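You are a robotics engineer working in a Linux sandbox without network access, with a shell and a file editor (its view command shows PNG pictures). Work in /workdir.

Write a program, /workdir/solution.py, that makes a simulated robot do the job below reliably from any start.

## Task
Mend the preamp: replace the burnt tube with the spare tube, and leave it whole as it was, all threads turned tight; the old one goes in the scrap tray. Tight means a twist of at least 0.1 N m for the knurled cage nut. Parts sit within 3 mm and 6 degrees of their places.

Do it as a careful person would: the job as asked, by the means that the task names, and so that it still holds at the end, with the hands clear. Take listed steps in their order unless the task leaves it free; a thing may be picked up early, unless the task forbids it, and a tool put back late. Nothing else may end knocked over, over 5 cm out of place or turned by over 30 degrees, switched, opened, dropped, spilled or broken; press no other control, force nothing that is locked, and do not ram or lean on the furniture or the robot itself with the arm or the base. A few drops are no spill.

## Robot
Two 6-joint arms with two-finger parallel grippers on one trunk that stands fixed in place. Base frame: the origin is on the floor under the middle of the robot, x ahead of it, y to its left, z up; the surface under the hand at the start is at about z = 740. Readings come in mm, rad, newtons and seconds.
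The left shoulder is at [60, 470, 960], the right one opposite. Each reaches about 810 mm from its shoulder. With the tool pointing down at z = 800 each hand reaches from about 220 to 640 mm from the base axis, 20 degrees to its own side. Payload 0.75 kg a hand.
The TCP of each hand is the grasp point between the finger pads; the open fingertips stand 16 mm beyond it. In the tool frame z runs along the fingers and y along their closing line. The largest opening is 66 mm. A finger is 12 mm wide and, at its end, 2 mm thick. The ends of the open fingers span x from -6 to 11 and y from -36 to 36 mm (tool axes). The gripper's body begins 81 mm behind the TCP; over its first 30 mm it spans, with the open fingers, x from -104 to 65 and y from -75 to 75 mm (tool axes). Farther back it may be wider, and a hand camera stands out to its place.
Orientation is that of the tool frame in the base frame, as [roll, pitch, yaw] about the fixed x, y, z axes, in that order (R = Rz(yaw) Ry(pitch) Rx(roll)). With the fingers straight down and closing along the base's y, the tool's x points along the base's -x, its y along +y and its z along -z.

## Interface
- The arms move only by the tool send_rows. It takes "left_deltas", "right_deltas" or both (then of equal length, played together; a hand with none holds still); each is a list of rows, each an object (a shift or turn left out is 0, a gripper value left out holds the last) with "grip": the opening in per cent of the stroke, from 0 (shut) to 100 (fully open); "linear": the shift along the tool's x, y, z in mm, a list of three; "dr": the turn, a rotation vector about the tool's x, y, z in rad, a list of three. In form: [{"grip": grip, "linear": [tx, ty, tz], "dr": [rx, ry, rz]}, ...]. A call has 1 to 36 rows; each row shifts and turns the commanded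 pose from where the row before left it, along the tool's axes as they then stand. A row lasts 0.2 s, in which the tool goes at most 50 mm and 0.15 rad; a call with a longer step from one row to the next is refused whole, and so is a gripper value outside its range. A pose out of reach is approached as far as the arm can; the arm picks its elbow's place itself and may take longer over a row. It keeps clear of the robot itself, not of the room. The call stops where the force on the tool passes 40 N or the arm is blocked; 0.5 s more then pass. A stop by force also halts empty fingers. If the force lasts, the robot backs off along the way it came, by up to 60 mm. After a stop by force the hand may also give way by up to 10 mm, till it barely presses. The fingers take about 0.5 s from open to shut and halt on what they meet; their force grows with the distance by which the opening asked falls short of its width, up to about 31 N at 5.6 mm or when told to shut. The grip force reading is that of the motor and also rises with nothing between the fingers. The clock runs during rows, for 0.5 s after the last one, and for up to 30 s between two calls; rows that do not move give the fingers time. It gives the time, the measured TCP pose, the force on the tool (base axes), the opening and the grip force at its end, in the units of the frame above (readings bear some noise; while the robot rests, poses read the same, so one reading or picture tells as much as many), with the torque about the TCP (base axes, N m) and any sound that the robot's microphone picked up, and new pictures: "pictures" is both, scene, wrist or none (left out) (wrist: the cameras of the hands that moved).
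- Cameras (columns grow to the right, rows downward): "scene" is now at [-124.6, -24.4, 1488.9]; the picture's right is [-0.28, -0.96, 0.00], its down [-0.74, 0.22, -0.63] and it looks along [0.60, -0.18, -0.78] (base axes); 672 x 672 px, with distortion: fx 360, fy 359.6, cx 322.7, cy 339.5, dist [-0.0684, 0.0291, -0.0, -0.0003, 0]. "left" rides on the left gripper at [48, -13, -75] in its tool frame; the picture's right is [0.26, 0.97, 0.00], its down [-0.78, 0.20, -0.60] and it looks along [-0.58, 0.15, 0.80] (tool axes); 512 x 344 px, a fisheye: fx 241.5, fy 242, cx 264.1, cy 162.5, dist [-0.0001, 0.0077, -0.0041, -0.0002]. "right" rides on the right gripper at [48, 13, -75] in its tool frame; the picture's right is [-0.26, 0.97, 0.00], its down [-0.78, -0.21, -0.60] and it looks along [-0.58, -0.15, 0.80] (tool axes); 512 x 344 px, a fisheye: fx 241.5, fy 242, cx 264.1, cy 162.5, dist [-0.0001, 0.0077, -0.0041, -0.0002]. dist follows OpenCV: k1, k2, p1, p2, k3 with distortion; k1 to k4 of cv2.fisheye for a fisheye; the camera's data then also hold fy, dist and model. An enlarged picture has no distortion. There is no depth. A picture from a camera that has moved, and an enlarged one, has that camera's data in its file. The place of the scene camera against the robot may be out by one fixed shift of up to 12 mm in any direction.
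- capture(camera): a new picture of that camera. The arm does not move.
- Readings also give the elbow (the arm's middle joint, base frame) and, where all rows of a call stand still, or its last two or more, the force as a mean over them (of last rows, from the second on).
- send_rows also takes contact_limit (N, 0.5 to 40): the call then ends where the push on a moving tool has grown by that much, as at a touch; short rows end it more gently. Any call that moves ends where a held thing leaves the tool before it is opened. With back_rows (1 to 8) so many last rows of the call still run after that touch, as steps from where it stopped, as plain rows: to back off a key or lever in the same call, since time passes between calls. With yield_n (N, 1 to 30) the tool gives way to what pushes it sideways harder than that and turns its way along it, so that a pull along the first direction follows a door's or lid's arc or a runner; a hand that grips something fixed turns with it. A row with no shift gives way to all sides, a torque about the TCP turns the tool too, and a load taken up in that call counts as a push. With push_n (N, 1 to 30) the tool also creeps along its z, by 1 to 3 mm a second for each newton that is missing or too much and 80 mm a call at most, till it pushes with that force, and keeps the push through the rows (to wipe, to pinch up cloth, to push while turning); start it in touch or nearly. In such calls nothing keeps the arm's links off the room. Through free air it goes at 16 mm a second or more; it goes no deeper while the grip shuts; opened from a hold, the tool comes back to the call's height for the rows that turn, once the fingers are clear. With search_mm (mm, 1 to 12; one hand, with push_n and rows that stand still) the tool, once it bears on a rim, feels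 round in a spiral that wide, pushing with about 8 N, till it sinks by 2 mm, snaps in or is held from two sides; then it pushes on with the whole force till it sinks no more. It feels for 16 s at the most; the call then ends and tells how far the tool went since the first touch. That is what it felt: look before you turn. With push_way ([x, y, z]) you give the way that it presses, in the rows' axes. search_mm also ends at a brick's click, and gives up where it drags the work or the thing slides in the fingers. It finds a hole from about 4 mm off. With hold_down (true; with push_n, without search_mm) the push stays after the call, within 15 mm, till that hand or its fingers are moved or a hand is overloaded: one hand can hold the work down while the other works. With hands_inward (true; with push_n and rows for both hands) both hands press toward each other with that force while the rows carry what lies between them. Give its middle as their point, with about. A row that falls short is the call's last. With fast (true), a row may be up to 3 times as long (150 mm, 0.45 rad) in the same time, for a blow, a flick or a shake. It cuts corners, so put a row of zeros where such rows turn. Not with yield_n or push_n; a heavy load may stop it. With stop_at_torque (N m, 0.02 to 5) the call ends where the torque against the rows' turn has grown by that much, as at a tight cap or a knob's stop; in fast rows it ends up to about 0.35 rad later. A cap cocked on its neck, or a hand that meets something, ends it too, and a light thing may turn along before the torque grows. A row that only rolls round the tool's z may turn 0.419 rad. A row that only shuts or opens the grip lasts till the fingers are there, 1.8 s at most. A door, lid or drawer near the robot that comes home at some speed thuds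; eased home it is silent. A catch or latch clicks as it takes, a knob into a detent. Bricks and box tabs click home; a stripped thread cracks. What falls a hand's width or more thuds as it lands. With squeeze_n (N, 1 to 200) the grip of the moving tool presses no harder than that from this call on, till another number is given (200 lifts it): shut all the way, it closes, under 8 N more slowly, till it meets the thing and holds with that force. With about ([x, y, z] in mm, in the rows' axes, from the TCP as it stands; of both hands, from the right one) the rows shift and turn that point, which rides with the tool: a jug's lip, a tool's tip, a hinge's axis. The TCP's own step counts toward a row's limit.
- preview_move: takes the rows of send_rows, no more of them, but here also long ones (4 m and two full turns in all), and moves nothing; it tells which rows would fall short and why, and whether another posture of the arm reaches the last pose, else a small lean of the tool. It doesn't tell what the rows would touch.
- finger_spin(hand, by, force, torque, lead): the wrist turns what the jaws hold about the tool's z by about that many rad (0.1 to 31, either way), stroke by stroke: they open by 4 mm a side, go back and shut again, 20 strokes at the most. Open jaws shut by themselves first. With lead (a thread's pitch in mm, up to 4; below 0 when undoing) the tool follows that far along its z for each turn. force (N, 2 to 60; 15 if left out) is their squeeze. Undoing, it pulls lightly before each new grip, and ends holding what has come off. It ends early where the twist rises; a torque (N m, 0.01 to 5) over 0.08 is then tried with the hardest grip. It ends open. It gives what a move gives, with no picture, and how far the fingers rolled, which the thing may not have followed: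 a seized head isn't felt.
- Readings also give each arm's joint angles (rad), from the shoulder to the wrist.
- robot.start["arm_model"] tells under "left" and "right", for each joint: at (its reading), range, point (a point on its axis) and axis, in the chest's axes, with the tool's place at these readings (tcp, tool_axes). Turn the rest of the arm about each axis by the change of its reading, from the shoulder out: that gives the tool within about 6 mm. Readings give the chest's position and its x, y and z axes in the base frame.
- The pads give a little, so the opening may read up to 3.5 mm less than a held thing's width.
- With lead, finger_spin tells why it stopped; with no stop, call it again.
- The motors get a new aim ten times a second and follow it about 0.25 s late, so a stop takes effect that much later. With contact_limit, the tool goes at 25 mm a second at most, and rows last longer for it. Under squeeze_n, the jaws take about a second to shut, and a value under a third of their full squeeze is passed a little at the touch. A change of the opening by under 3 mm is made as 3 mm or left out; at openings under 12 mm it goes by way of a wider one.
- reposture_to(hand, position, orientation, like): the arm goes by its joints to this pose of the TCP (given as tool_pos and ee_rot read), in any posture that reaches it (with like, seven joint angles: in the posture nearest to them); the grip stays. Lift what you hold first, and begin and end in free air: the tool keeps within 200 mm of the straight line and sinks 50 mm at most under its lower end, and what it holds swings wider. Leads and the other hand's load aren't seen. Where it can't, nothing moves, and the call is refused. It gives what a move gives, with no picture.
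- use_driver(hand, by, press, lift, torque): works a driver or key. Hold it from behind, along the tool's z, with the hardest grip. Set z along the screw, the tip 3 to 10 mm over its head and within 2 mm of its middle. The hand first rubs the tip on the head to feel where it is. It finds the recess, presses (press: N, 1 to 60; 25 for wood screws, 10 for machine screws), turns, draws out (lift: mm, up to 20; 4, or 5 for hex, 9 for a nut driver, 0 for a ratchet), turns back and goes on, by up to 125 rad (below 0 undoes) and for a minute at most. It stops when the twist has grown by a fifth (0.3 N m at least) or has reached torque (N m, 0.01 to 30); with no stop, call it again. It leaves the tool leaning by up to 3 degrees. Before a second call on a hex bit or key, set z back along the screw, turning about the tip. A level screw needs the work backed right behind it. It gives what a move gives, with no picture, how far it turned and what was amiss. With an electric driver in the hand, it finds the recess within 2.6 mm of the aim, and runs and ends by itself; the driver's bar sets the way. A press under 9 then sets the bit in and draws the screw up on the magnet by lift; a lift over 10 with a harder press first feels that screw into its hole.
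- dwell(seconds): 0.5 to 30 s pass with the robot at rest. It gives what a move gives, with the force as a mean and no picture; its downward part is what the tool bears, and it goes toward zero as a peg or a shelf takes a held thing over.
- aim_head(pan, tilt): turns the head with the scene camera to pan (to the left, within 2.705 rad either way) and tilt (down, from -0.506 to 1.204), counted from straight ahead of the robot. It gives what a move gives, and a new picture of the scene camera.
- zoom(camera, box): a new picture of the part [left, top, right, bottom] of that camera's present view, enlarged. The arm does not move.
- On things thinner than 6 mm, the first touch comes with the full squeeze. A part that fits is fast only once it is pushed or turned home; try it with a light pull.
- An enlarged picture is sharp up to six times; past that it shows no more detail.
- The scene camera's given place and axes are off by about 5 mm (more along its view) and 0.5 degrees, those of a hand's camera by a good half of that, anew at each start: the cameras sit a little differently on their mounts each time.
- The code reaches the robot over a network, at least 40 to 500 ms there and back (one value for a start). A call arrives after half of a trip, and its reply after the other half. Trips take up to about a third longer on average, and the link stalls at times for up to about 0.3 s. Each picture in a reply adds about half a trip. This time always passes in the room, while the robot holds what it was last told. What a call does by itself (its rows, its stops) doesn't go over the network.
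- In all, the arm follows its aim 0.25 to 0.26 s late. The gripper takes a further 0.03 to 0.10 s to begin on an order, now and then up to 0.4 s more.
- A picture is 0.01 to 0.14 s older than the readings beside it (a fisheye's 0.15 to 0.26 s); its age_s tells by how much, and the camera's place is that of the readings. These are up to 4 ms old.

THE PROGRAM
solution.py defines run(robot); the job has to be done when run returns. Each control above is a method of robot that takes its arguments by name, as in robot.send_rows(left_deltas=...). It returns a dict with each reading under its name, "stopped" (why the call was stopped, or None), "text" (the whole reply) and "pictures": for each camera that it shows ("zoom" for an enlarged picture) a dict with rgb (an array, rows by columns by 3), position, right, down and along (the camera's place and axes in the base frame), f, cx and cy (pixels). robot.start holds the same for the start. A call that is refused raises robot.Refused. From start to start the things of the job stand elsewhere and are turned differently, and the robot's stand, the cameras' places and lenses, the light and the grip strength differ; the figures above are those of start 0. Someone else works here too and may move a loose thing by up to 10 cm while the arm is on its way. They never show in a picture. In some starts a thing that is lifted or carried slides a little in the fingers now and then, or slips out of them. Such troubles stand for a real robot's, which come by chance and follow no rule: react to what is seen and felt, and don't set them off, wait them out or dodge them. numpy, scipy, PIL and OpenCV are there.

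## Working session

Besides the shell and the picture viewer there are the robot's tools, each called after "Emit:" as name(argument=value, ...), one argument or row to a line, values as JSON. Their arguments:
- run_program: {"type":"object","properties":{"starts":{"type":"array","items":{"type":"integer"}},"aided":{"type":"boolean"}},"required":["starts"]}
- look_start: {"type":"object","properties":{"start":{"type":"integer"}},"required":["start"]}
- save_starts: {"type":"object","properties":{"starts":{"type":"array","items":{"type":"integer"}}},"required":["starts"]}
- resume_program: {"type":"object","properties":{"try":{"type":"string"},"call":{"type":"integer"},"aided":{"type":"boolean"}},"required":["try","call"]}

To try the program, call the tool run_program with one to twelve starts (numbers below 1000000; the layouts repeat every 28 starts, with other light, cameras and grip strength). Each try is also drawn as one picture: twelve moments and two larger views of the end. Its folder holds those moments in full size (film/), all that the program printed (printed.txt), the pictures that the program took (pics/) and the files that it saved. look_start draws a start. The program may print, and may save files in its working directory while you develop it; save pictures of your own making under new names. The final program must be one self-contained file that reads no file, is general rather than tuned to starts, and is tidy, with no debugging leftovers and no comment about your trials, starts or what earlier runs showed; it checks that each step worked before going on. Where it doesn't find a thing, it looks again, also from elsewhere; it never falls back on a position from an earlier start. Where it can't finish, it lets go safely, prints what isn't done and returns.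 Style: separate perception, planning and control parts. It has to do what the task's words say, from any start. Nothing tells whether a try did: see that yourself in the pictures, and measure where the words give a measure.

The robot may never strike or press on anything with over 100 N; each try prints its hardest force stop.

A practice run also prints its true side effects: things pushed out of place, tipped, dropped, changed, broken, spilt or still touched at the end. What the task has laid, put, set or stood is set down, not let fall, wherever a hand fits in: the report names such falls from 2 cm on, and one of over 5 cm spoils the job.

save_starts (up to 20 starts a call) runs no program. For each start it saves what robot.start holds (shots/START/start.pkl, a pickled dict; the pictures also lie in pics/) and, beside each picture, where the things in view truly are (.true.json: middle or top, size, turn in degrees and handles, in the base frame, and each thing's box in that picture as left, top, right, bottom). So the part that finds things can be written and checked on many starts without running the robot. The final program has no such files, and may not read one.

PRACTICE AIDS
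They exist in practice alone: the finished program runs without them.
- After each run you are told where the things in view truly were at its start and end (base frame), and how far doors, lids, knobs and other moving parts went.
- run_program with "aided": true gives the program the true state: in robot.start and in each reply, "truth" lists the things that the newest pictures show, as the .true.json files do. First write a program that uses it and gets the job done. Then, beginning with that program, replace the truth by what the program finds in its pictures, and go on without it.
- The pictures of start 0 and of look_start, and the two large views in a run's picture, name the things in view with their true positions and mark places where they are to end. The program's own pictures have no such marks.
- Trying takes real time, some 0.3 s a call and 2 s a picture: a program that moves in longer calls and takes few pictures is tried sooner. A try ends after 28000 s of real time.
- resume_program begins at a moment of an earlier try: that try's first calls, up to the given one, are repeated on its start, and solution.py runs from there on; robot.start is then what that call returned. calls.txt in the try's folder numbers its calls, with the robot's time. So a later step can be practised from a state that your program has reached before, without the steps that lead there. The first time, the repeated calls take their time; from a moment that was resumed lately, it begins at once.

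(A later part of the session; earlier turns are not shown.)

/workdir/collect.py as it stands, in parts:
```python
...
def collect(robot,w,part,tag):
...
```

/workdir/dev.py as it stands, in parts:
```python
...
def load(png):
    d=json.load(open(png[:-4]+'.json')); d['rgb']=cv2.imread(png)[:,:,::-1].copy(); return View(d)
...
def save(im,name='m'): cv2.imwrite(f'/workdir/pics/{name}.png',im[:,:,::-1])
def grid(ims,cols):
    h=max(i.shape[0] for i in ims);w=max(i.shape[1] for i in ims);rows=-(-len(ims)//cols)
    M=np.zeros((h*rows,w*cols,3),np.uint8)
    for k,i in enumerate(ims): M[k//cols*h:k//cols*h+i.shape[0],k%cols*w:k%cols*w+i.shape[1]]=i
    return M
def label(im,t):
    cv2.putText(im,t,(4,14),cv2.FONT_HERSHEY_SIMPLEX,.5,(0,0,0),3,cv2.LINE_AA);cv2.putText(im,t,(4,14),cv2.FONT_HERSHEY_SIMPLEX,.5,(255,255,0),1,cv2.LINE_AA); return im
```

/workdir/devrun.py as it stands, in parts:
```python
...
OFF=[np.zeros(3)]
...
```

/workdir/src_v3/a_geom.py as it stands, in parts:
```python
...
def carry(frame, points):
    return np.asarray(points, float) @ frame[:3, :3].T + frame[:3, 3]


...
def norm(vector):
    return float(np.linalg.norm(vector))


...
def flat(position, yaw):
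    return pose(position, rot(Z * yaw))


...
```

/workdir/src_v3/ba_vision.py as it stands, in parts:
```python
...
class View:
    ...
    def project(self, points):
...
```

Emit:
run_program(
  starts=[56,57,58,59,60,61,62,63,64,65,66,67],
  aided=true,
)

```text
start 56: the program ran to its end; ended at 444 s after 288 calls; force stops 0; side effects: none; picture: runs/038_start56/film.png
truly, at the start (base frame, mm): clamp bar middle [357.0, -40.0, 868.0], turned -90.0 degrees; tube cage middle [357.0, -40.0, 841.0], turned -90.0 degrees; left tube middle [357.0, 7.0, 830.0], turned -90.0 degrees; spare tube middle [206.0, 57.0, 754.0], turned 8.0 degrees; right tube middle [357.0, -87.0, 830.0], turned -90.0 degrees; knurled cage nut middle [357.0, 48.0, 881.0], turned -90.0 degrees; knurled cage nut middle [357.0, -128.0, 881.0], turned -90.0 degrees; burnt tube middle [357.0, -40.0, 830.0], turned -90.0 degrees; scrap tray top [463.0, -255.0, 744.0], turned -96.0 degrees; tube preamp middle [395.0, -40.0, 811.0], turned -90.0 degrees; tube stand middle [429.0, 227.0, 749.0], turned -117.0 degrees; preamp leaflet middle [670.0, 56.0, 873.0], turned -102.0 degrees; scrap tray middle [463.0, -255.0, 753.0], turned -96.0 degrees
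truly, at the end (base frame, mm): clamp bar middle [356.0, -39.0, 868.0], turned -91.0 degrees; tube cage middle [354.0, -39.0, 851.0], turned -89.0 degrees; left tube middle [356.0, 8.0, 830.0], turned -91.0 degrees; spare tube middle [206.0, 57.0, 754.0], turned 8.0 degrees; right tube middle [355.0, -86.0, 830.0], turned -91.0 degrees; knurled cage nut middle [356.0, 48.0, 891.0], turned -9.0 degrees; knurled cage nut middle [381.0, -103.0, 889.0], turned -81.0 degrees; burnt tube middle [355.0, -39.0, 830.0], turned -91.0 degrees; scrap tray top [463.0, -255.0, 744.0], turned -96.0 degrees; tube preamp middle [393.0, -39.0, 811.0], turned -91.0 degrees; scrap tray middle [463.0, -255.0, 753.0], turned -96.0 degrees; tube stand middle [429.0, 227.0, 749.0], turned -117.0 degrees; preamp leaflet middle [670.0, 56.0, 873.0], turned -102.0 degrees
CRASH rt, places, self.hands), places)
                  ~~~~~~~~~~^^^^^^^^^^^^^^^^^^^^^^^^^^
  File "/workdir/src/f_job.py", line 180, in fetch
    self.take(thing, plan)
    ~~~~~~~~~^^^^^^^^^^^^^
  File "/workdir/src/f_job.py", line 144, in take
    self.reach(hand, thing, plan.turn @ plan.grasp)
    ~~~~~~~~~~^^^^^^^^^^^^^^^^^^^^^^^^^^^^^^^^^^^^^
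  File "/workdir/src/f_job.py", line 113, in reach
    self.sight(hand, thing)
    ~~~~~~~~~~^^^^^^^^^^^^^
  File "/workdir/src/f_job.py", line 97, in sight
    raise Setback("the preamp is not where it was")
dev.Setback: the preamp is not where it was


LEFT 10

start 57: the program ran to its end; ended at 459 s after 259 calls; force stops 0; side effects: none; picture: runs/038_start57/film.png
truly, at the start (base frame, mm): clamp bar middle [407.0, 60.0, 868.0], turned -90.0 degrees; tube cage middle [407.0, 60.0, 841.0], turned -90.0 degrees; left tube middle [407.0, 107.0, 830.0], turned -90.0 degrees; spare tube middle [347.0, 368.0, 754.0], turned -138.0 degrees; right tube middle [407.0, 13.0, 830.0], turned -90.0 degrees; knurled cage nut middle [407.0, 148.0, 881.0], turned -90.0 degrees; knurled cage nut middle [407.0, -28.0, 881.0], turned -90.0 degrees; burnt tube middle [407.0, 60.0, 830.0], turned -90.0 degrees; scrap tray top [455.0, -173.0, 744.0], turned -77.0 degrees; tube preamp middle [445.0, 60.0, 811.0], turned -90.0 degrees; scrap tray middle [455.0, -173.0, 753.0], turned -77.0 degrees; tube stand middle [418.0, 239.0, 749.0], turned -53.0 degrees
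truly, at the end (base frame, mm): clamp bar middle [405.0, 62.0, 868.0], turned -92.0 degrees; tube cage middle [405.0, 59.0, 852.0], turned -91.0 degrees; left tube middle [406.0, 110.0, 830.0], turned -92.0 degrees; spare tube middle [347.0, 368.0, 754.0], turned -138.0 degrees; right tube middle [403.0, 16.0, 830.0], turned -92.0 degrees; knurled cage nut middle [409.0, 146.0, 892.0], turned 10.0 degrees; knurled cage nut middle [406.0, -30.0, 892.0], turned -6.0 degrees; burnt tube middle [404.0, 63.0, 830.0], turned -92.0 degrees; scrap tray top [455.0, -173.0, 744.0], turned -77.0 degrees; tube preamp middle [442.0, 62.0, 811.0], turned -92.0 degrees; tube stand middle [418.0, 239.0, 749.0], turned -53.0 degrees; scrap tray middle [455.0, -173.0, 753.0], turned -77.0 degrees; preamp leaflet middle [717.0, 112.0, 873.0], turned -71.0 degrees
CRASH rt, places, self.hands), places)
                  ~~~~~~~~~~^^^^^^^^^^^^^^^^^^^^^^^^^^
  File "/workdir/src/f_job.py", line 180, in fetch
    self.take(thing, plan)
    ~~~~~~~~~^^^^^^^^^^^^^
  File "/workdir/src/f_job.py", line 144, in take
    self.reach(hand, thing, plan.turn @ plan.grasp)
    ~~~~~~~~~~^^^^^^^^^^^^^^^^^^^^^^^^^^^^^^^^^^^^^
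  File "/workdir/src/f_job.py", line 113, in reach
    self.sight(hand, thing)
    ~~~~~~~~~~^^^^^^^^^^^^^
  File "/workdir/src/f_job.py", line 97, in sight
    raise Setback("the preamp is not where it was")
dev.Setback: the preamp is not where it was


LEFT 10

start 58: the program ran to its end; ended at 571 s after 334 calls; force stops 0; side effects: pa burnt was dropped, not set down; picture: runs/038_start58/film.png
truly, at the start (base frame, mm): clamp bar middle [457.0, 60.0, 868.0], turned -90.0 degrees; tube cage middle [457.0, 60.0, 841.0], turned -90.0 degrees; left tube middle [457.0, 107.0, 830.0], turned -90.0 degrees; spare tube middle [441.0, 367.0, 754.0], turned 161.0 degrees; right tube middle [457.0, 13.0, 830.0], turned -90.0 degrees; knurled cage nut middle [457.0, 148.0, 881.0], turned -90.0 degrees; knurled cage nut middle [457.0, -28.0, 881.0], turned -90.0 degrees; burnt tube middle [457.0, 60.0, 830.0], turned -90.0 degrees; scrap tray top [490.0, -153.0, 744.0], turned -123.0 degrees; tube stand middle [424.0, 235.0, 749.0], turned -60.0 degrees; tube preamp middle [495.0, 60.0, 811.0], turned -90.0 degrees; scrap tray middle [490.0, -153.0, 753.0], turned -123.0 degrees
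truly, at the end (base frame, mm): clamp bar middle [374.0, 64.0, 744.0], turned -103.0 degrees; tube cage middle [618.0, 512.0, 790.0], turned -30.0 degrees; left tube middle [457.0, 107.0, 830.0], turned -90.0 degrees; spare tube middle [441.0, 367.0, 754.0], turned 161.0 degrees; right tube middle [456.0, 13.0, 830.0], turned -90.0 degrees; knurled cage nut middle [405.0, 187.0, 746.0], turned -149.0 degrees; knurled cage nut middle [678.0, 493.0, 831.0], turned -18.0 degrees; burnt tube middle [290.0, 220.0, 754.0], turned 134.0 degrees; scrap tray top [490.0, -153.0, 744.0], turned -123.0 degrees; purple t-shirt middle [492.0, 734.0, 766.0], its own corners (two of the hem, then the upper outer ends) [[510.0, 726.0, 741.0], [476.0, 785.0, 741.0], [454.0, 821.0, 745.0], [558.0, 661.0, 741.0]], the middle of its top edge [492.0, 849.0, 741.0], 24% lying open

LEFT 8

start 59: the program ran to its end; ended at 636 s after 365 calls; force stops 0; side effects: none; picture: runs/038_start59/film.png
truly, at the start (base frame, mm): clamp bar middle [457.0, 60.0, 868.0], turned -90.0 degrees; tube cage middle [457.0, 60.0, 841.0], turned -90.0 degrees; left tube middle [457.0, 107.0, 830.0], turned -90.0 degrees; spare tube middle [347.0, 63.0, 754.0], turned -9.0 degrees; right tube middle [457.0, 13.0, 830.0], turned -90.0 degrees; knurled cage nut middle [457.0, 148.0, 881.0], turned -90.0 degrees; knurled cage nut middle [457.0, -28.0, 881.0], turned -90.0 degrees; burnt tube middle [457.0, 60.0, 830.0], turned -90.0 degrees; scrap tray top [424.0, -205.0, 744.0], turned -52.0 degrees; tube stand middle [298.0, 246.0, 749.0], turned -87.0 degrees; tube preamp middle [495.0, 60.0, 811.0], turned -90.0 degrees; scrap tray middle [424.0, -205.0, 753.0], turned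 -52.0 degrees
truly, at the end (base frame, mm): clamp bar middle [413.0, 310.0, 744.0], turned 150.0 degrees; tube cage middle [410.0, 489.0, 790.0], turned -180.0 degrees; left tube middle [457.0, 107.0, 830.0], turned -90.0 degrees; spare tube middle [348.0, 63.0, 754.0], turned -8.0 degrees; right tube middle [456.0, 13.0, 830.0], turned -90.0 degrees; knurled cage nut middle [437.0, 511.0, 834.0], turned -148.0 degrees; knurled cage nut middle [326.0, 472.0, 834.0], turned 43.0 degrees; burnt tube middle [466.0, 72.0, 833.0], turned -79.0 degrees; scrap tray top [424.0, -205.0, 744.0], turned -52.0 degrees; purple t-shirt middle [492.0, 734.0, 766.0], its own corners (two of the hem, then the upper outer ends) [[510.0, 726.0, 741.0], [476.0, 785.0, 741.0], [454.0, 821.0, 745.0], [558.0, 661.0, 741.0]], the middle of its top edge [492.0, 849.0, 741.0], 24% lying open; tube stand middle [298.0, 246.0, 749.0], turned -87.0 degrees

LEFT 8

start 60: the program ran to its end; ended at 613 s after 339 calls; force stops 0; side effects: none; picture: runs/038_start60/film.png
truly, at the start (base frame, mm): clamp bar middle [407.0, 60.0, 868.0], turned -90.0 degrees; tube cage middle [407.0, 60.0, 841.0], turned -90.0 degrees; left tube middle [407.0, 107.0, 830.0], turned -90.0 degrees; spare tube middle [543.0, 279.0, 754.0], turned 82.0 degrees; right tube middle [407.0, 13.0, 830.0], turned -90.0 degrees; knurled cage nut middle [407.0, 148.0, 881.0], turned -90.0 degrees; knurled cage nut middle [407.0, -28.0, 881.0], turned -90.0 degrees; burnt tube middle [407.0, 60.0, 830.0], turned -90.0 degrees; scrap tray top [383.0, -178.0, 744.0], turned -68.0 degrees; tube stand middle [309.0, 214.0, 749.0], turned -88.0 degrees; tube preamp middle [445.0, 60.0,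 811.0], turned -90.0 degrees; scrap tray middle [383.0, -178.0, 753.0], turned -68.0 degrees
truly, at the end (base frame, mm): clamp bar middle [452.0, 60.0, 802.0], turned -91.0 degrees; tube cage middle [440.0, 556.0, 790.0], turned -180.0 degrees; left tube middle [407.0, 107.0, 830.0], turned -90.0 degrees; spare tube middle [543.0, 279.0, 754.0], turned 82.0 degrees; right tube middle [406.0, 13.0, 830.0], turned -90.0 degrees; knurled cage nut middle [503.0, 541.0, 831.0], turned -49.0 degrees; knurled cage nut middle [383.0, 532.0, 831.0], turned -172.0 degrees; burnt tube middle [404.0, 71.0, 834.0], turned -93.0 degrees; scrap tray top [383.0, -178.0, 744.0], turned -68.0 degrees; purple t-shirt middle [442.0, 734.0, 766.0], its own corners (two of the hem, then the upper outer ends) [[460.0, 726.0, 741.0], [426.0, 785.0, 741.0], [404.0, 821.0, 745.0], [508.0, 661.0, 741.0]], the middle of its top edge [442.0, 849.0, 741.0], 24% lying open

LEFT 9

start 61: the program ran to its end; ended at 165 s after 95 calls; force stops 0; side effects: none; picture: runs/038_start61/film.png
truly, at the start (base frame, mm): clamp bar middle [407.0, 60.0, 868.0], turned -90.0 degrees; tube cage middle [407.0, 60.0, 841.0], turned -90.0 degrees; left tube middle [407.0, 107.0, 830.0], turned -90.0 degrees; spare tube middle [298.0, 188.0, 754.0], turned -137.0 degrees; right tube middle [407.0, 13.0, 830.0], turned -90.0 degrees; knurled cage nut middle [407.0, 148.0, 881.0], turned -90.0 degrees; knurled cage nut middle [407.0, -28.0, 881.0], turned -90.0 degrees; burnt tube middle [407.0, 60.0, 830.0], turned -90.0 degrees; scrap tray top [410.0, -167.0, 744.0], turned -86.0 degrees; tube preamp middle [445.0, 60.0, 811.0], turned -90.0 degrees; tube stand middle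 [421.0, 244.0, 749.0], turned -77.0 degrees; scrap tray middle [410.0, -167.0, 753.0], turned -86.0 degrees; preamp leaflet middle [678.0, 165.0, 873.0], turned -91.0 degrees
truly, at the end (base frame, mm): clamp bar middle [407.0, 60.0, 868.0], turned -90.0 degrees; tube cage middle [407.0, 60.0, 841.0], turned -90.0 degrees; left tube middle [407.0, 107.0, 830.0], turned -90.0 degrees; spare tube middle [298.0, 188.0, 754.0], turned -137.0 degrees; right tube middle [407.0, 13.0, 830.0], turned -90.0 degrees; knurled cage nut middle [407.0, 148.0, 881.0], turned -90.0 degrees; knurled cage nut middle [414.0, -25.0, 886.0], turned -11.0 degrees; burnt tube middle [407.0, 60.0, 830.0], turned -90.0 degrees; scrap tray top [410.0, -167.0, 744.0], turned -86.0 degrees; tube preamp middle [445.0, 59.0, 811.0], turned -90.0 degrees; scrap tray middle [410.0, -167.0, 753.0], turned -86.0 degrees; tube stand middle [421.0, 244.0, 749.0], turned -77.0 degrees; preamp leaflet middle [678.0, 165.0, 873.0], turned -91.0 degrees; purple t-shirt middle [442.0, 734.0, 766.0], its own corners (two of the hem, then the upper outer ends) [[460.0, 726.0, 741.0], [426.0, 785.0, 741.0], [404.0, 821.0, 745.0], [508.0, 661.0, 741.0]], the middle of its top edge [442.0, 849.0, 741.0], 24% lying open
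CRASH 193, in glide
    return self.follow(self.line(goals, pace), **options)
           ~~~~~~~~~~~^^^^^^^^^^^^^^^^^^^^^^^^^^^^^^^^^^^
  File "/workdir/src/d_hand.py", line 164, in follow
    whole = self.drive(aims, rest, **options)
  File "/workdir/src/d_hand.py", line 149, in drive
    return self.send(self.rows(aims) + [{}] * rest, aims[-1], **options)
           ~~~~~~~~~^^^^^^^^^^^^^^^^^^^^^^^^^^^^^^^^^^^^^^^^^^^^^^^^^^^^
  File "/workdir/src/d_hand.py", line 142, in send
    raise Setback(f"the {name} has slipped out of the fingers")
dev.Setback: the right nut has slipped out of the fingers


LEFT 10

start 62: the program ran to its end; ended at 667 s after 380 calls; force stops 0; side effects: pa burnt was dropped, not set down; picture: runs/038_start62/film.png
truly, at the start (base frame, mm): clamp bar middle [457.0, -40.0, 868.0], turned -90.0 degrees; tube cage middle [457.0, -40.0, 841.0], turned -90.0 degrees; left tube middle [457.0, 7.0, 830.0], turned -90.0 degrees; spare tube middle [301.0, -60.0, 754.0], turned -73.0 degrees; right tube middle [457.0, -87.0, 830.0], turned -90.0 degrees; knurled cage nut middle [457.0, 48.0, 881.0], turned -90.0 degrees; knurled cage nut middle [457.0, -128.0, 881.0], turned -90.0 degrees; burnt tube middle [457.0, -40.0, 830.0], turned -90.0 degrees; scrap tray top [430.0, -237.0, 744.0], turned -85.0 degrees; scrap tray middle [430.0, -237.0, 753.0], turned -85.0 degrees; tube preamp middle [495.0, -40.0, 811.0], turned -90.0 degrees; tube stand middle [430.0, 232.0, 749.0], turned -105.0 degrees; preamp leaflet middle [742.0, -154.0, 873.0], turned -96.0 degrees
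truly, at the end (base frame, mm): clamp bar middle [312.0, 260.0, 744.0], turned 90.0 degrees; tube cage middle [613.0, 373.0, 790.0], turned -60.0 degrees; left tube middle [457.0, 7.0, 830.0], turned -90.0 degrees; spare tube middle [300.0, -61.0, 754.0], turned -73.0 degrees; right tube middle [457.0, -87.0, 830.0], turned -90.0 degrees; knurled cage nut middle [577.0, 433.0, 834.0], turned 94.0 degrees; knurled cage nut middle [661.0, 309.0, 834.0], turned -27.0 degrees; burnt tube middle [363.0, -54.0, 754.0], turned 29.0 degrees; scrap tray top [430.0, -237.0, 744.0], turned -85.0 degrees; purple t-shirt middle [492.0, 634.0, 766.0], its own corners (two of the hem, then the upper outer ends) [[510.0, 626.0, 741.0], [476.0, 685.0, 741.0], [454.0, 721.0, 745.0], [558.0, 561.0, 741.0]], the middle of its top edge [492.0, 749.0, 741.0], 24% lying open

LEFT 8

start 63: the program ran to its end; ended at 486 s after 241 calls; force stops 0; side effects: none; picture: runs/038_start63/film.png
truly, at the start (base frame, mm): clamp bar middle [407.0, 10.0, 868.0], turned -90.0 degrees; tube cage middle [407.0, 10.0, 841.0], turned -90.0 degrees; left tube middle [407.0, 57.0, 830.0], turned -90.0 degrees; spare tube middle [325.0, 94.0, 754.0], turned 169.0 degrees; right tube middle [407.0, -37.0, 830.0], turned -90.0 degrees; knurled cage nut middle [407.0, 98.0, 881.0], turned -90.0 degrees; knurled cage nut middle [407.0, -78.0, 881.0], turned -90.0 degrees; burnt tube middle [407.0, 10.0, 830.0], turned -90.0 degrees; scrap tray top [412.0, -220.0, 744.0], turned -93.0 degrees; tube preamp middle [445.0, 10.0, 811.0], turned -90.0 degrees; tube stand middle [348.0, 245.0, 749.0], turned -67.0 degrees; scrap tray middle [412.0, -220.0, 753.0], turned -93.0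 degrees; preamp leaflet middle [693.0, 41.0, 873.0], turned -100.0 degrees
truly, at the end (base frame, mm): clamp bar middle [407.0, 10.0, 868.0], turned -90.0 degrees; tube cage middle [404.0, 8.0, 852.0], turned -90.0 degrees; left tube middle [406.0, 57.0, 830.0], turned -90.0 degrees; spare tube middle [325.0, 94.0, 754.0], turned 169.0 degrees; right tube middle [406.0, -37.0, 830.0], turned -90.0 degrees; knurled cage nut middle [410.0, 94.0, 892.0], turned -1.0 degrees; knurled cage nut middle [429.0, -57.0, 889.0], turned -80.0 degrees; burnt tube middle [406.0, 10.0, 830.0], turned -90.0 degrees; scrap tray top [412.0, -220.0, 744.0], turned -93.0 degrees; purple t-shirt middle [442.0, 684.0, 766.0], its own corners (two of the hem, then the upper outer ends) [[460.0, 676.0, 741.0], [426.0, 735.0, 741.0], [404.0, 771.0, 745.0], [508.0, 611.0, 741.0]], the middle of its top edge [442.0, 799.0, 741.0], 24% lying open

LEFT 10

start 64: the program ran to its end; ended at 564 s after 379 calls; force stops 0; side effects: none; picture: runs/038_start64/film.png
truly, at the start (base frame, mm): clamp bar middle [457.0, 110.0, 868.0], turned -90.0 degrees; tube cage middle [457.0, 110.0, 841.0], turned -90.0 degrees; left tube middle [457.0, 157.0, 830.0], turned -90.0 degrees; spare tube middle [368.0, 334.0, 754.0], turned 16.0 degrees; right tube middle [457.0, 63.0, 830.0], turned -90.0 degrees; knurled cage nut middle [457.0, 198.0, 881.0], turned -90.0 degrees; knurled cage nut middle [457.0, 22.0, 881.0], turned -90.0 degrees; burnt tube middle [457.0, 110.0, 830.0], turned -90.0 degrees; scrap tray top [588.0, -146.0, 744.0], turned -74.0 degrees; scrap tray middle [588.0, -146.0, 753.0], turned -74.0 degrees; tube preamp middle [495.0, 110.0, 811.0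], turned -90.0 degrees; tube stand middle [488.0, 320.0, 749.0], turned -52.0 degrees
truly, at the end (base frame, mm): clamp bar middle [319.0, 70.0, 744.0], turned -90.0 degrees; tube cage middle [475.0, 606.0, 790.0], turned 180.0 degrees; left tube middle [456.0, 157.0, 830.0], turned -90.0 degrees; spare tube middle [368.0, 334.0, 754.0], turned 16.0 degrees; right tube middle [456.0, 63.0, 830.0], turned -90.0 degrees; knurled cage nut middle [563.0, 596.0, 831.0], turned -92.0 degrees; knurled cage nut middle [477.0, -30.0, 750.0], turned -73.0 degrees; burnt tube middle [456.0, 110.0, 831.0], turned -94.0 degrees; scrap tray top [588.0, -146.0, 744.0], turned -74.0 degrees

LEFT 8

start 65: the program ran to its end; ended at 403 s after 236 calls; force stops 0; side effects: none; picture: runs/038_start65/film.png
truly, at the start (base frame, mm): clamp bar middle [457.0, 110.0, 868.0], turned -90.0 degrees; tube cage middle [457.0, 110.0, 841.0], turned -90.0 degrees; left tube middle [457.0, 157.0, 830.0], turned -90.0 degrees; spare tube middle [351.0, 93.0, 754.0], turned -54.0 degrees; right tube middle [457.0, 63.0, 830.0], turned -90.0 degrees; knurled cage nut middle [457.0, 198.0, 881.0], turned -90.0 degrees; knurled cage nut middle [457.0, 22.0, 881.0], turned -90.0 degrees; burnt tube middle [457.0, 110.0, 830.0], turned -90.0 degrees; scrap tray top [401.0, -108.0, 744.0], turned -129.0 degrees; scrap tray middle [401.0, -108.0, 753.0], turned -129.0 degrees; tube preamp middle [495.0, 110.0, 811.0], turned -90.0 degrees; tube stand middle [330.0, 312.0, 749.0], turned -103.0 degrees
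truly, at the end (base frame, mm): clamp bar middle [457.0, 110.0, 868.0], turned -90.0 degrees; tube cage middle [457.0, 110.0, 841.0], turned -90.0 degrees; left tube middle [457.0, 157.0, 830.0], turned -90.0 degrees; spare tube middle [351.0, 93.0, 754.0], turned -54.0 degrees; right tube middle [457.0, 63.0, 830.0], turned -90.0 degrees; knurled cage nut middle [471.0, 190.0, 885.0], turned 52.0 degrees; knurled cage nut middle [492.0, -95.0, 746.0], turned 174.0 degrees; burnt tube middle [457.0, 110.0, 830.0], turned -90.0 degrees; scrap tray top [395.0, -115.0, 744.0], turned -129.0 degrees; tube preamp middle [495.0, 110.0, 811.0], turned -90.0 degrees; tube stand middle [330.0, 312.0, 749.0], turned -103.0 degrees; scrap tray middle [395.0, -115.0, 753.0], turned -129.0 degrees; preamp leaflet middle [759.0, 29.0, 873.0], turned -78.0 degrees
CRASH line 193, in glide
    return self.follow(self.line(goals, pace), **options)
           ~~~~~~~~~~~^^^^^^^^^^^^^^^^^^^^^^^^^^^^^^^^^^^
  File "/workdir/src/d_hand.py", line 164, in follow
    whole = self.drive(aims, rest, **options)
  File "/workdir/src/d_hand.py", line 149, in drive
    return self.send(self.rows(aims) + [{}] * rest, aims[-1], **options)
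           ~~~~~~~~~^^^^^^^^^^^^^^^^^^^^^^^^^^^^^^^^^^^^^^^^^^^^^^^^^^^^
  File "/workdir/src/d_hand.py", line 142, in send
    raise Setback(f"the {name} has slipped out of the fingers")
dev.Setback: the cage has slipped out of the fingers


LEFT 10

start 66: the program ran to its end; ended at 510 s after 339 calls; force stops 0; side effects: pa burnt was dropped, not set down; picture: runs/038_start66/film.png
truly, at the start (base frame, mm): clamp bar middle [407.0, 60.0, 868.0], turned -90.0 degrees; tube cage middle [407.0, 60.0, 841.0], turned -90.0 degrees; left tube middle [407.0, 107.0, 830.0], turned -90.0 degrees; spare tube middle [414.0, 244.0, 754.0], turned 113.0 degrees; right tube middle [407.0, 13.0, 830.0], turned -90.0 degrees; knurled cage nut middle [407.0, 148.0, 881.0], turned -90.0 degrees; knurled cage nut middle [407.0, -28.0, 881.0], turned -90.0 degrees; burnt tube middle [407.0, 60.0, 830.0], turned -90.0 degrees; scrap tray top [363.0, -147.0, 744.0], turned -179.0 degrees; tube preamp middle [445.0, 60.0, 811.0], turned -90.0 degrees; scrap tray middle [363.0, -147.0, 753.0], turned -179.0 degrees; tube stand middle [418.0, 342.0, 749.0], turned -71.0 degrees
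truly, at the end (base frame, mm): clamp bar middle [286.0, 61.0, 744.0], turned -91.0 degrees; tube cage middle [621.0, 493.0, 790.0], turned -60.0 degrees; left tube middle [407.0, 107.0, 830.0], turned -90.0 degrees; spare tube middle [414.0, 244.0, 754.0], turned 113.0 degrees; right tube middle [406.0, 13.0, 830.0], turned -90.0 degrees; knurled cage nut middle [454.0, 122.0, 796.0], turned 103.0 degrees; knurled cage nut middle [669.0, 449.0, 831.0], turned -37.0 degrees; burnt tube middle [328.0, 43.0, 754.0], turned 10.0 degrees; scrap tray top [363.0, -147.0, 744.0], turned -179.0 degrees; purple t-shirt middle [442.0, 734.0, 766.0], its own corners (two of the hem, then the upper outer ends) [[460.0, 726.0, 741.0], [426.0, 785.0, 741.0], [404.0, 821.0, 745.0], [508.0, 661.0, 741.0]], the middle of its top edge [442.0, 849.0, 741.0], 24% lying open; tube stand middle [418.0, 342.0, 749.0], turned -71.0 degrees

LEFT 9

start 67: the program ran to its end; ended at 252 s after 141 calls; force stops 1, the hardest at 40 N; side effects: none; picture: runs/038_start67/film.png
truly, at the start (base frame, mm): clamp bar middle [357.0, 10.0, 868.0], turned -90.0 degrees; tube cage middle [357.0, 10.0, 841.0], turned -90.0 degrees; left tube middle [357.0, 57.0, 830.0], turned -90.0 degrees; spare tube middle [252.0, 81.0, 754.0], turned 55.0 degrees; right tube middle [357.0, -37.0, 830.0], turned -90.0 degrees; knurled cage nut middle [357.0, 98.0, 881.0], turned -90.0 degrees; knurled cage nut middle [357.0, -78.0, 881.0], turned -90.0 degrees; burnt tube middle [357.0, 10.0, 830.0], turned -90.0 degrees; scrap tray top [433.0, -233.0, 744.0], turned -92.0 degrees; scrap tray middle [433.0, -233.0, 753.0], turned -92.0 degrees; tube preamp middle [395.0, 10.0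, 811.0], turned -90.0 degrees; tube stand middle [412.0, 209.0, 749.0], turned -89.0 degrees; preamp leaflet middle [660.0, 22.0, 873.0], turned -105.0 degrees
truly, at the end (base frame, mm): clamp bar middle [357.0, 10.0, 868.0], turned -90.0 degrees; tube cage middle [357.0, 10.0, 841.0], turned -90.0 degrees; left tube middle [357.0, 57.0, 830.0], turned -90.0 degrees; spare tube middle [252.0, 81.0, 754.0], turned 55.0 degrees; right tube middle [357.0, -37.0, 830.0], turned -90.0 degrees; knurled cage nut middle [357.0, 98.0, 881.0], turned -93.0 degrees; knurled cage nut middle [378.0, -54.0, 881.0], turned -75.0 degrees; burnt tube middle [357.0, 10.0, 830.0], turned -90.0 degrees; scrap tray top [433.0, -233.0, 744.0], turned -92.0 degrees; tube preamp middle [395.0, 10.0, 811.0], turned -90.0 degrees; tube stand middle [412.0, 209.0, 749.0], turned -89.0 degrees; preamp leaflet middle [660.0, 22.0, 873.0], turned -105.0 degrees; scrap tray middle [433.0, -233.0, 753.0], turned -92.0 degrees
CRASH le "/workdir/src/f_job.py", line 320, in unscrew
    self.regrip(hand, nut, -WRIST_END)
    ~~~~~~~~~~~^^^^^^^^^^^^^^^^^^^^^^^
  File "/workdir/src/f_job.py", line 310, in regrip
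    self.clasp(hand, nut)
    ~~~~~~~~~~^^^^^^^^^^^
  File "/workdir/devrun.py", line 54, in h
    r=g(*a,**k); t=show(r,*a,**k)
  File "/workdir/src/f_job.py", line 121, in clasp
    self.check_grip(hand, thing)
    ~~~~~~~~~~~~~~~^^^^^^^^^^^^^
  File "/workdir/src/f_job.py", line 126, in check_grip
    raise Setback(f"the {thing.name} is not between the fingers")
dev.Setback: the left nut is not between the fingers


LEFT 10
```

```bash
cd /workdir; for t in nut0 nut1 cage bar tube; do grep "DROP $t" runs/038_*/log.txt | sed 's/runs.038_start//; s/.log.txt:DROP//'; done
```

```text
56 nut0 [([0.0, 88.0, 141.0], -90.0, 0), ([22.0, -67.0, 141.0], -82.0, 180)]
57 nut0 [([1.0, 89.0, 141.0], -90.0, 0), ([1.0, -87.0, 146.0], -5.0, 0)]
58 nut0 [([-0.0, 88.0, 141.0], -90.0, 0), ([15.0, -61.0, 141.0], -77.0, 180)]
59 nut0 [([0.0, 88.0, 141.0], -90.0, 0), ([13.0, -76.0, 145.0], -47.0, 90)]
60 nut0 [([-0.0, 88.0, 141.0], -90.0, 0), ([26.0, -60.0, 141.0], -81.0, 180)]
62 nut0 [([1.0, 88.0, 141.0], -90.0, 0), ([10.0, -82.0, 145.0], -57.0, 90)]
63 nut0 [([0.0, 88.0, 141.0], -90.0, 0), ([21.0, -66.0, 141.0], -79.0, 180)]
64 nut0 [([2.0, 88.0, 141.0], -90.0, 0), ([19.0, -140.0, 10.0], -73.0, 90)]
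65 nut0 [([2.0, 88.0, 141.0], -90.0, 0), ([33.0, -205.0, 6.0], 174.0, 180)]
66 nut0 [([-0.0, 88.0, 141.0], -90.0, 0), ([23.0, -62.0, 141.0], -68.0, 180)]
67 nut0 [([0.0, 87.0, 141.0], -90.0, 0), ([21.0, -64.0, 141.0], -75.0, 180)]
56 nut1 [([0.0, 88.0, 146.0], -11.0, 0), ([22.0, -67.0, 141.0], -82.0, 180)]
57 nut1 [([-1.0, 92.0, 146.0], 11.0, 0), ([-0.0, -84.0, 146.0], -5.0, 0)]
58 nut1 [([11.0, 87.0, 145.0], 67.0, 90), ([14.0, -60.0, 141.0], -78.0, 180)]
59 nut1 [([17.0, 75.0, 145.0], 57.0, 90), ([14.0, -75.0, 145.0], -47.0, 90)]
60 nut1 [([15.0, 61.0, 141.0], 41.0, 180), ([27.0, -60.0, 141.0], -81.0, 180)]
62 nut1 [([7.0, 70.0, 145.0], 52.0, 92), ([10.0, -82.0, 145.0], -57.0, 90)]
63 nut1 [([-1.0, 88.0, 146.0], -4.0, 0), ([21.0, -66.0, 141.0], -79.0, 180)]
64 nut1 [([9.0, 89.0, 146.0], -3.0, 33), ([22.0, -140.0, 10.0], -73.0, 90)]
65 nut1 [([11.0, 80.0, 145.0], 52.0, 90), ([37.0, -205.0, 6.0], 174.0, 180)]
66 nut1 [([47.0, 62.0, 56.0], 103.0, 0), ([22.0, -62.0, 141.0], -68.0, 180)]
56 cage [([-2.0, 1.0, 111.0], -89.0, 7)]
57 cage [([-2.0, 2.0, 112.0], -91.0, 3)]
58 cage [([1.0, 1.0, 101.0], -90.0, 0)]
59 cage [([-0.0, -0.0, 101.0], -90.0, 0)]
60 cage [([1.0, -0.0, 101.0], -90.0, 0)]
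62 cage [([-0.0, 1.0, 101.0], -90.0, 0)]
63 cage [([-2.0, -2.0, 112.0], -90.0, 8)]
64 cage [([0.0, 0.0, 101.0], -91.0, 0)]
66 cage [([-4.0, 0.0, 111.0], -90.0, 6)]
58 bar [([-82.0, 3.0, 4.0], -102.0, 0)]
59 bar [([0.0, -0.0, 128.0], -90.0, 0)]
60 bar [([46.0, 1.0, 62.0], -91.0, 90)]
62 bar [([-0.0, -1.0, 128.0], -90.0, 0)]
64 bar [([0.0, -0.0, 128.0], -90.0, 0)]
66 bar [([-119.0, -2.0, 4.0], -91.0, 180)]
58 tube [([-167.0, 158.0, 14.0], 134.0, 93)]
59 tube [([10.0, 13.0, 93.0], -79.0, 27)]
60 tube [([-2.0, 11.0, 94.0], -93.0, 20)]
62 tube [([-93.0, -13.0, 14.0], 29.0, 93)]
64 tube [([1.0, -0.0, 91.0], -94.0, 0)]
66 tube [([-77.0, -18.0, 14.0], 10.0, 93)]
```

```bash
cd /workdir
cat > t24.py <<'EOF'
from dev import *
def sample(s,tag):
    w,part,views,truth,off=pickle.load(open(f'/workdir/runs/038_start{s}/drop_{tag}.pkl','rb'))
    for _,v,_ in views: v.tones=cv2.GaussianBlur(np.sqrt(v.rgb.astype(np.float32)/255),(0,0),0.7)
    P=w.bench.preamp.frame
    ts=[dict(t,at=np.array(t['centre'])+off) for t in truth]
    if isinstance(part,Nut):
        ts=[t for t in ts if (carry(inv(P),t['at'])[1]>0)==(tag=='nut1')]
    return w,part,views,ts[0]
def crop(v,p,mm=40,S=200):
    u=v.project(p); h=mm*v.focal[0]/norm(p-v.eye)
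    M=np.array([[2*h/S,0,u[0]-h],[0,2*h/S,u[1]-h]])
    return cv2.warpAffine(v.rgb,M,(S,S),flags=cv2.WARP_INVERSE_MAP|cv2.INTER_CUBIC)
if __name__=='__main__':
    ims=[]
    for a in sys.argv[2:]:
        s,tag=a.split(':'); w,part,views,t=sample(s,tag)
        row=[label(crop(v,t['at'],float(sys.argv[1])),f'{a} {k} {t["tilt"]}') for k,v,_ in views[1:]]
        ims+=row+[row[0]*0]*(5-len(row))
    save(grid(ims,5))
EOF
python t24.py 35 56:nut0 59:nut0 64:nut1 64:nut0 66:nut1; grep -B12 -A1 Traceback runs/038_start67/log.txt | cut -c1-190
```

```text
  #115 t212 go right [ 400. -122. 1006.] miss [-2.7  0.4 -0.5] [-0.1 -0.2  0.4] q [ 0.77  0.48  1.07  0.01  1.61 -0.01]
  #119 t216 go right [ 290.  -52. 1006.] miss [-1.9  0.8  2. ] [-0.   0.3  0.2] q [1.04 0.42 1.17 0.   1.56 0.26]
  #122 t223 go right [ 250. -550. 1080.] miss [-0.3 -1.2 -0.8] [ 0.2  0.4 -0.5] q [-0.4  -0.47  1.96  0.    1.66 -0.41]
DROP nut0 [([0.0, 87.0, 141.0], -90.0, 0), ([21.0, -64.0, 141.0], -75.0, 180)]
  #124 t231 go left [350. 105. 947.] miss [1.9 0.6 2.8] [ 0.1 -0.2 -0.1] q [ 0.89  0.49  1.26 -0.    1.44 -2.8 ]
   fit#126 register n=440 s=0.77 [-0.5  5.2 -0.8] [-0.  -0.3  0.2]
  #127 t234 glide True miss [ 1.6 -0.4  0.6] [-0.  -0.3 -0.3] F [ 2.9 -2.8  4.9]
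   fit#129 register n=338 s=0.64 [-1.6  6.3 -0.8] [-0.1 -0.2 -0. ]
  #130 t238 glide True miss [ -1.3   0.9 -11.5] [ 0.7  0.1 -0.3] F [ 3.6 -3.7 23.1]
  #133 t242 settle [ -1.2   1.2 -11.4] [ 0.4  0.9 -0.2]
   #138 send_rows: stopped in row 2 (left hand): the force on the tool passed its limit at 40 N (the readings are from after the stop); the commanded pose is now the measured one []
  #140 t250 settle [ -1.4   1.4 -11.4] [ 0.6  0.5 -0.2]
Traceback (most recent call last):
  File "/workdir/devrun.py", line 111, in go
```

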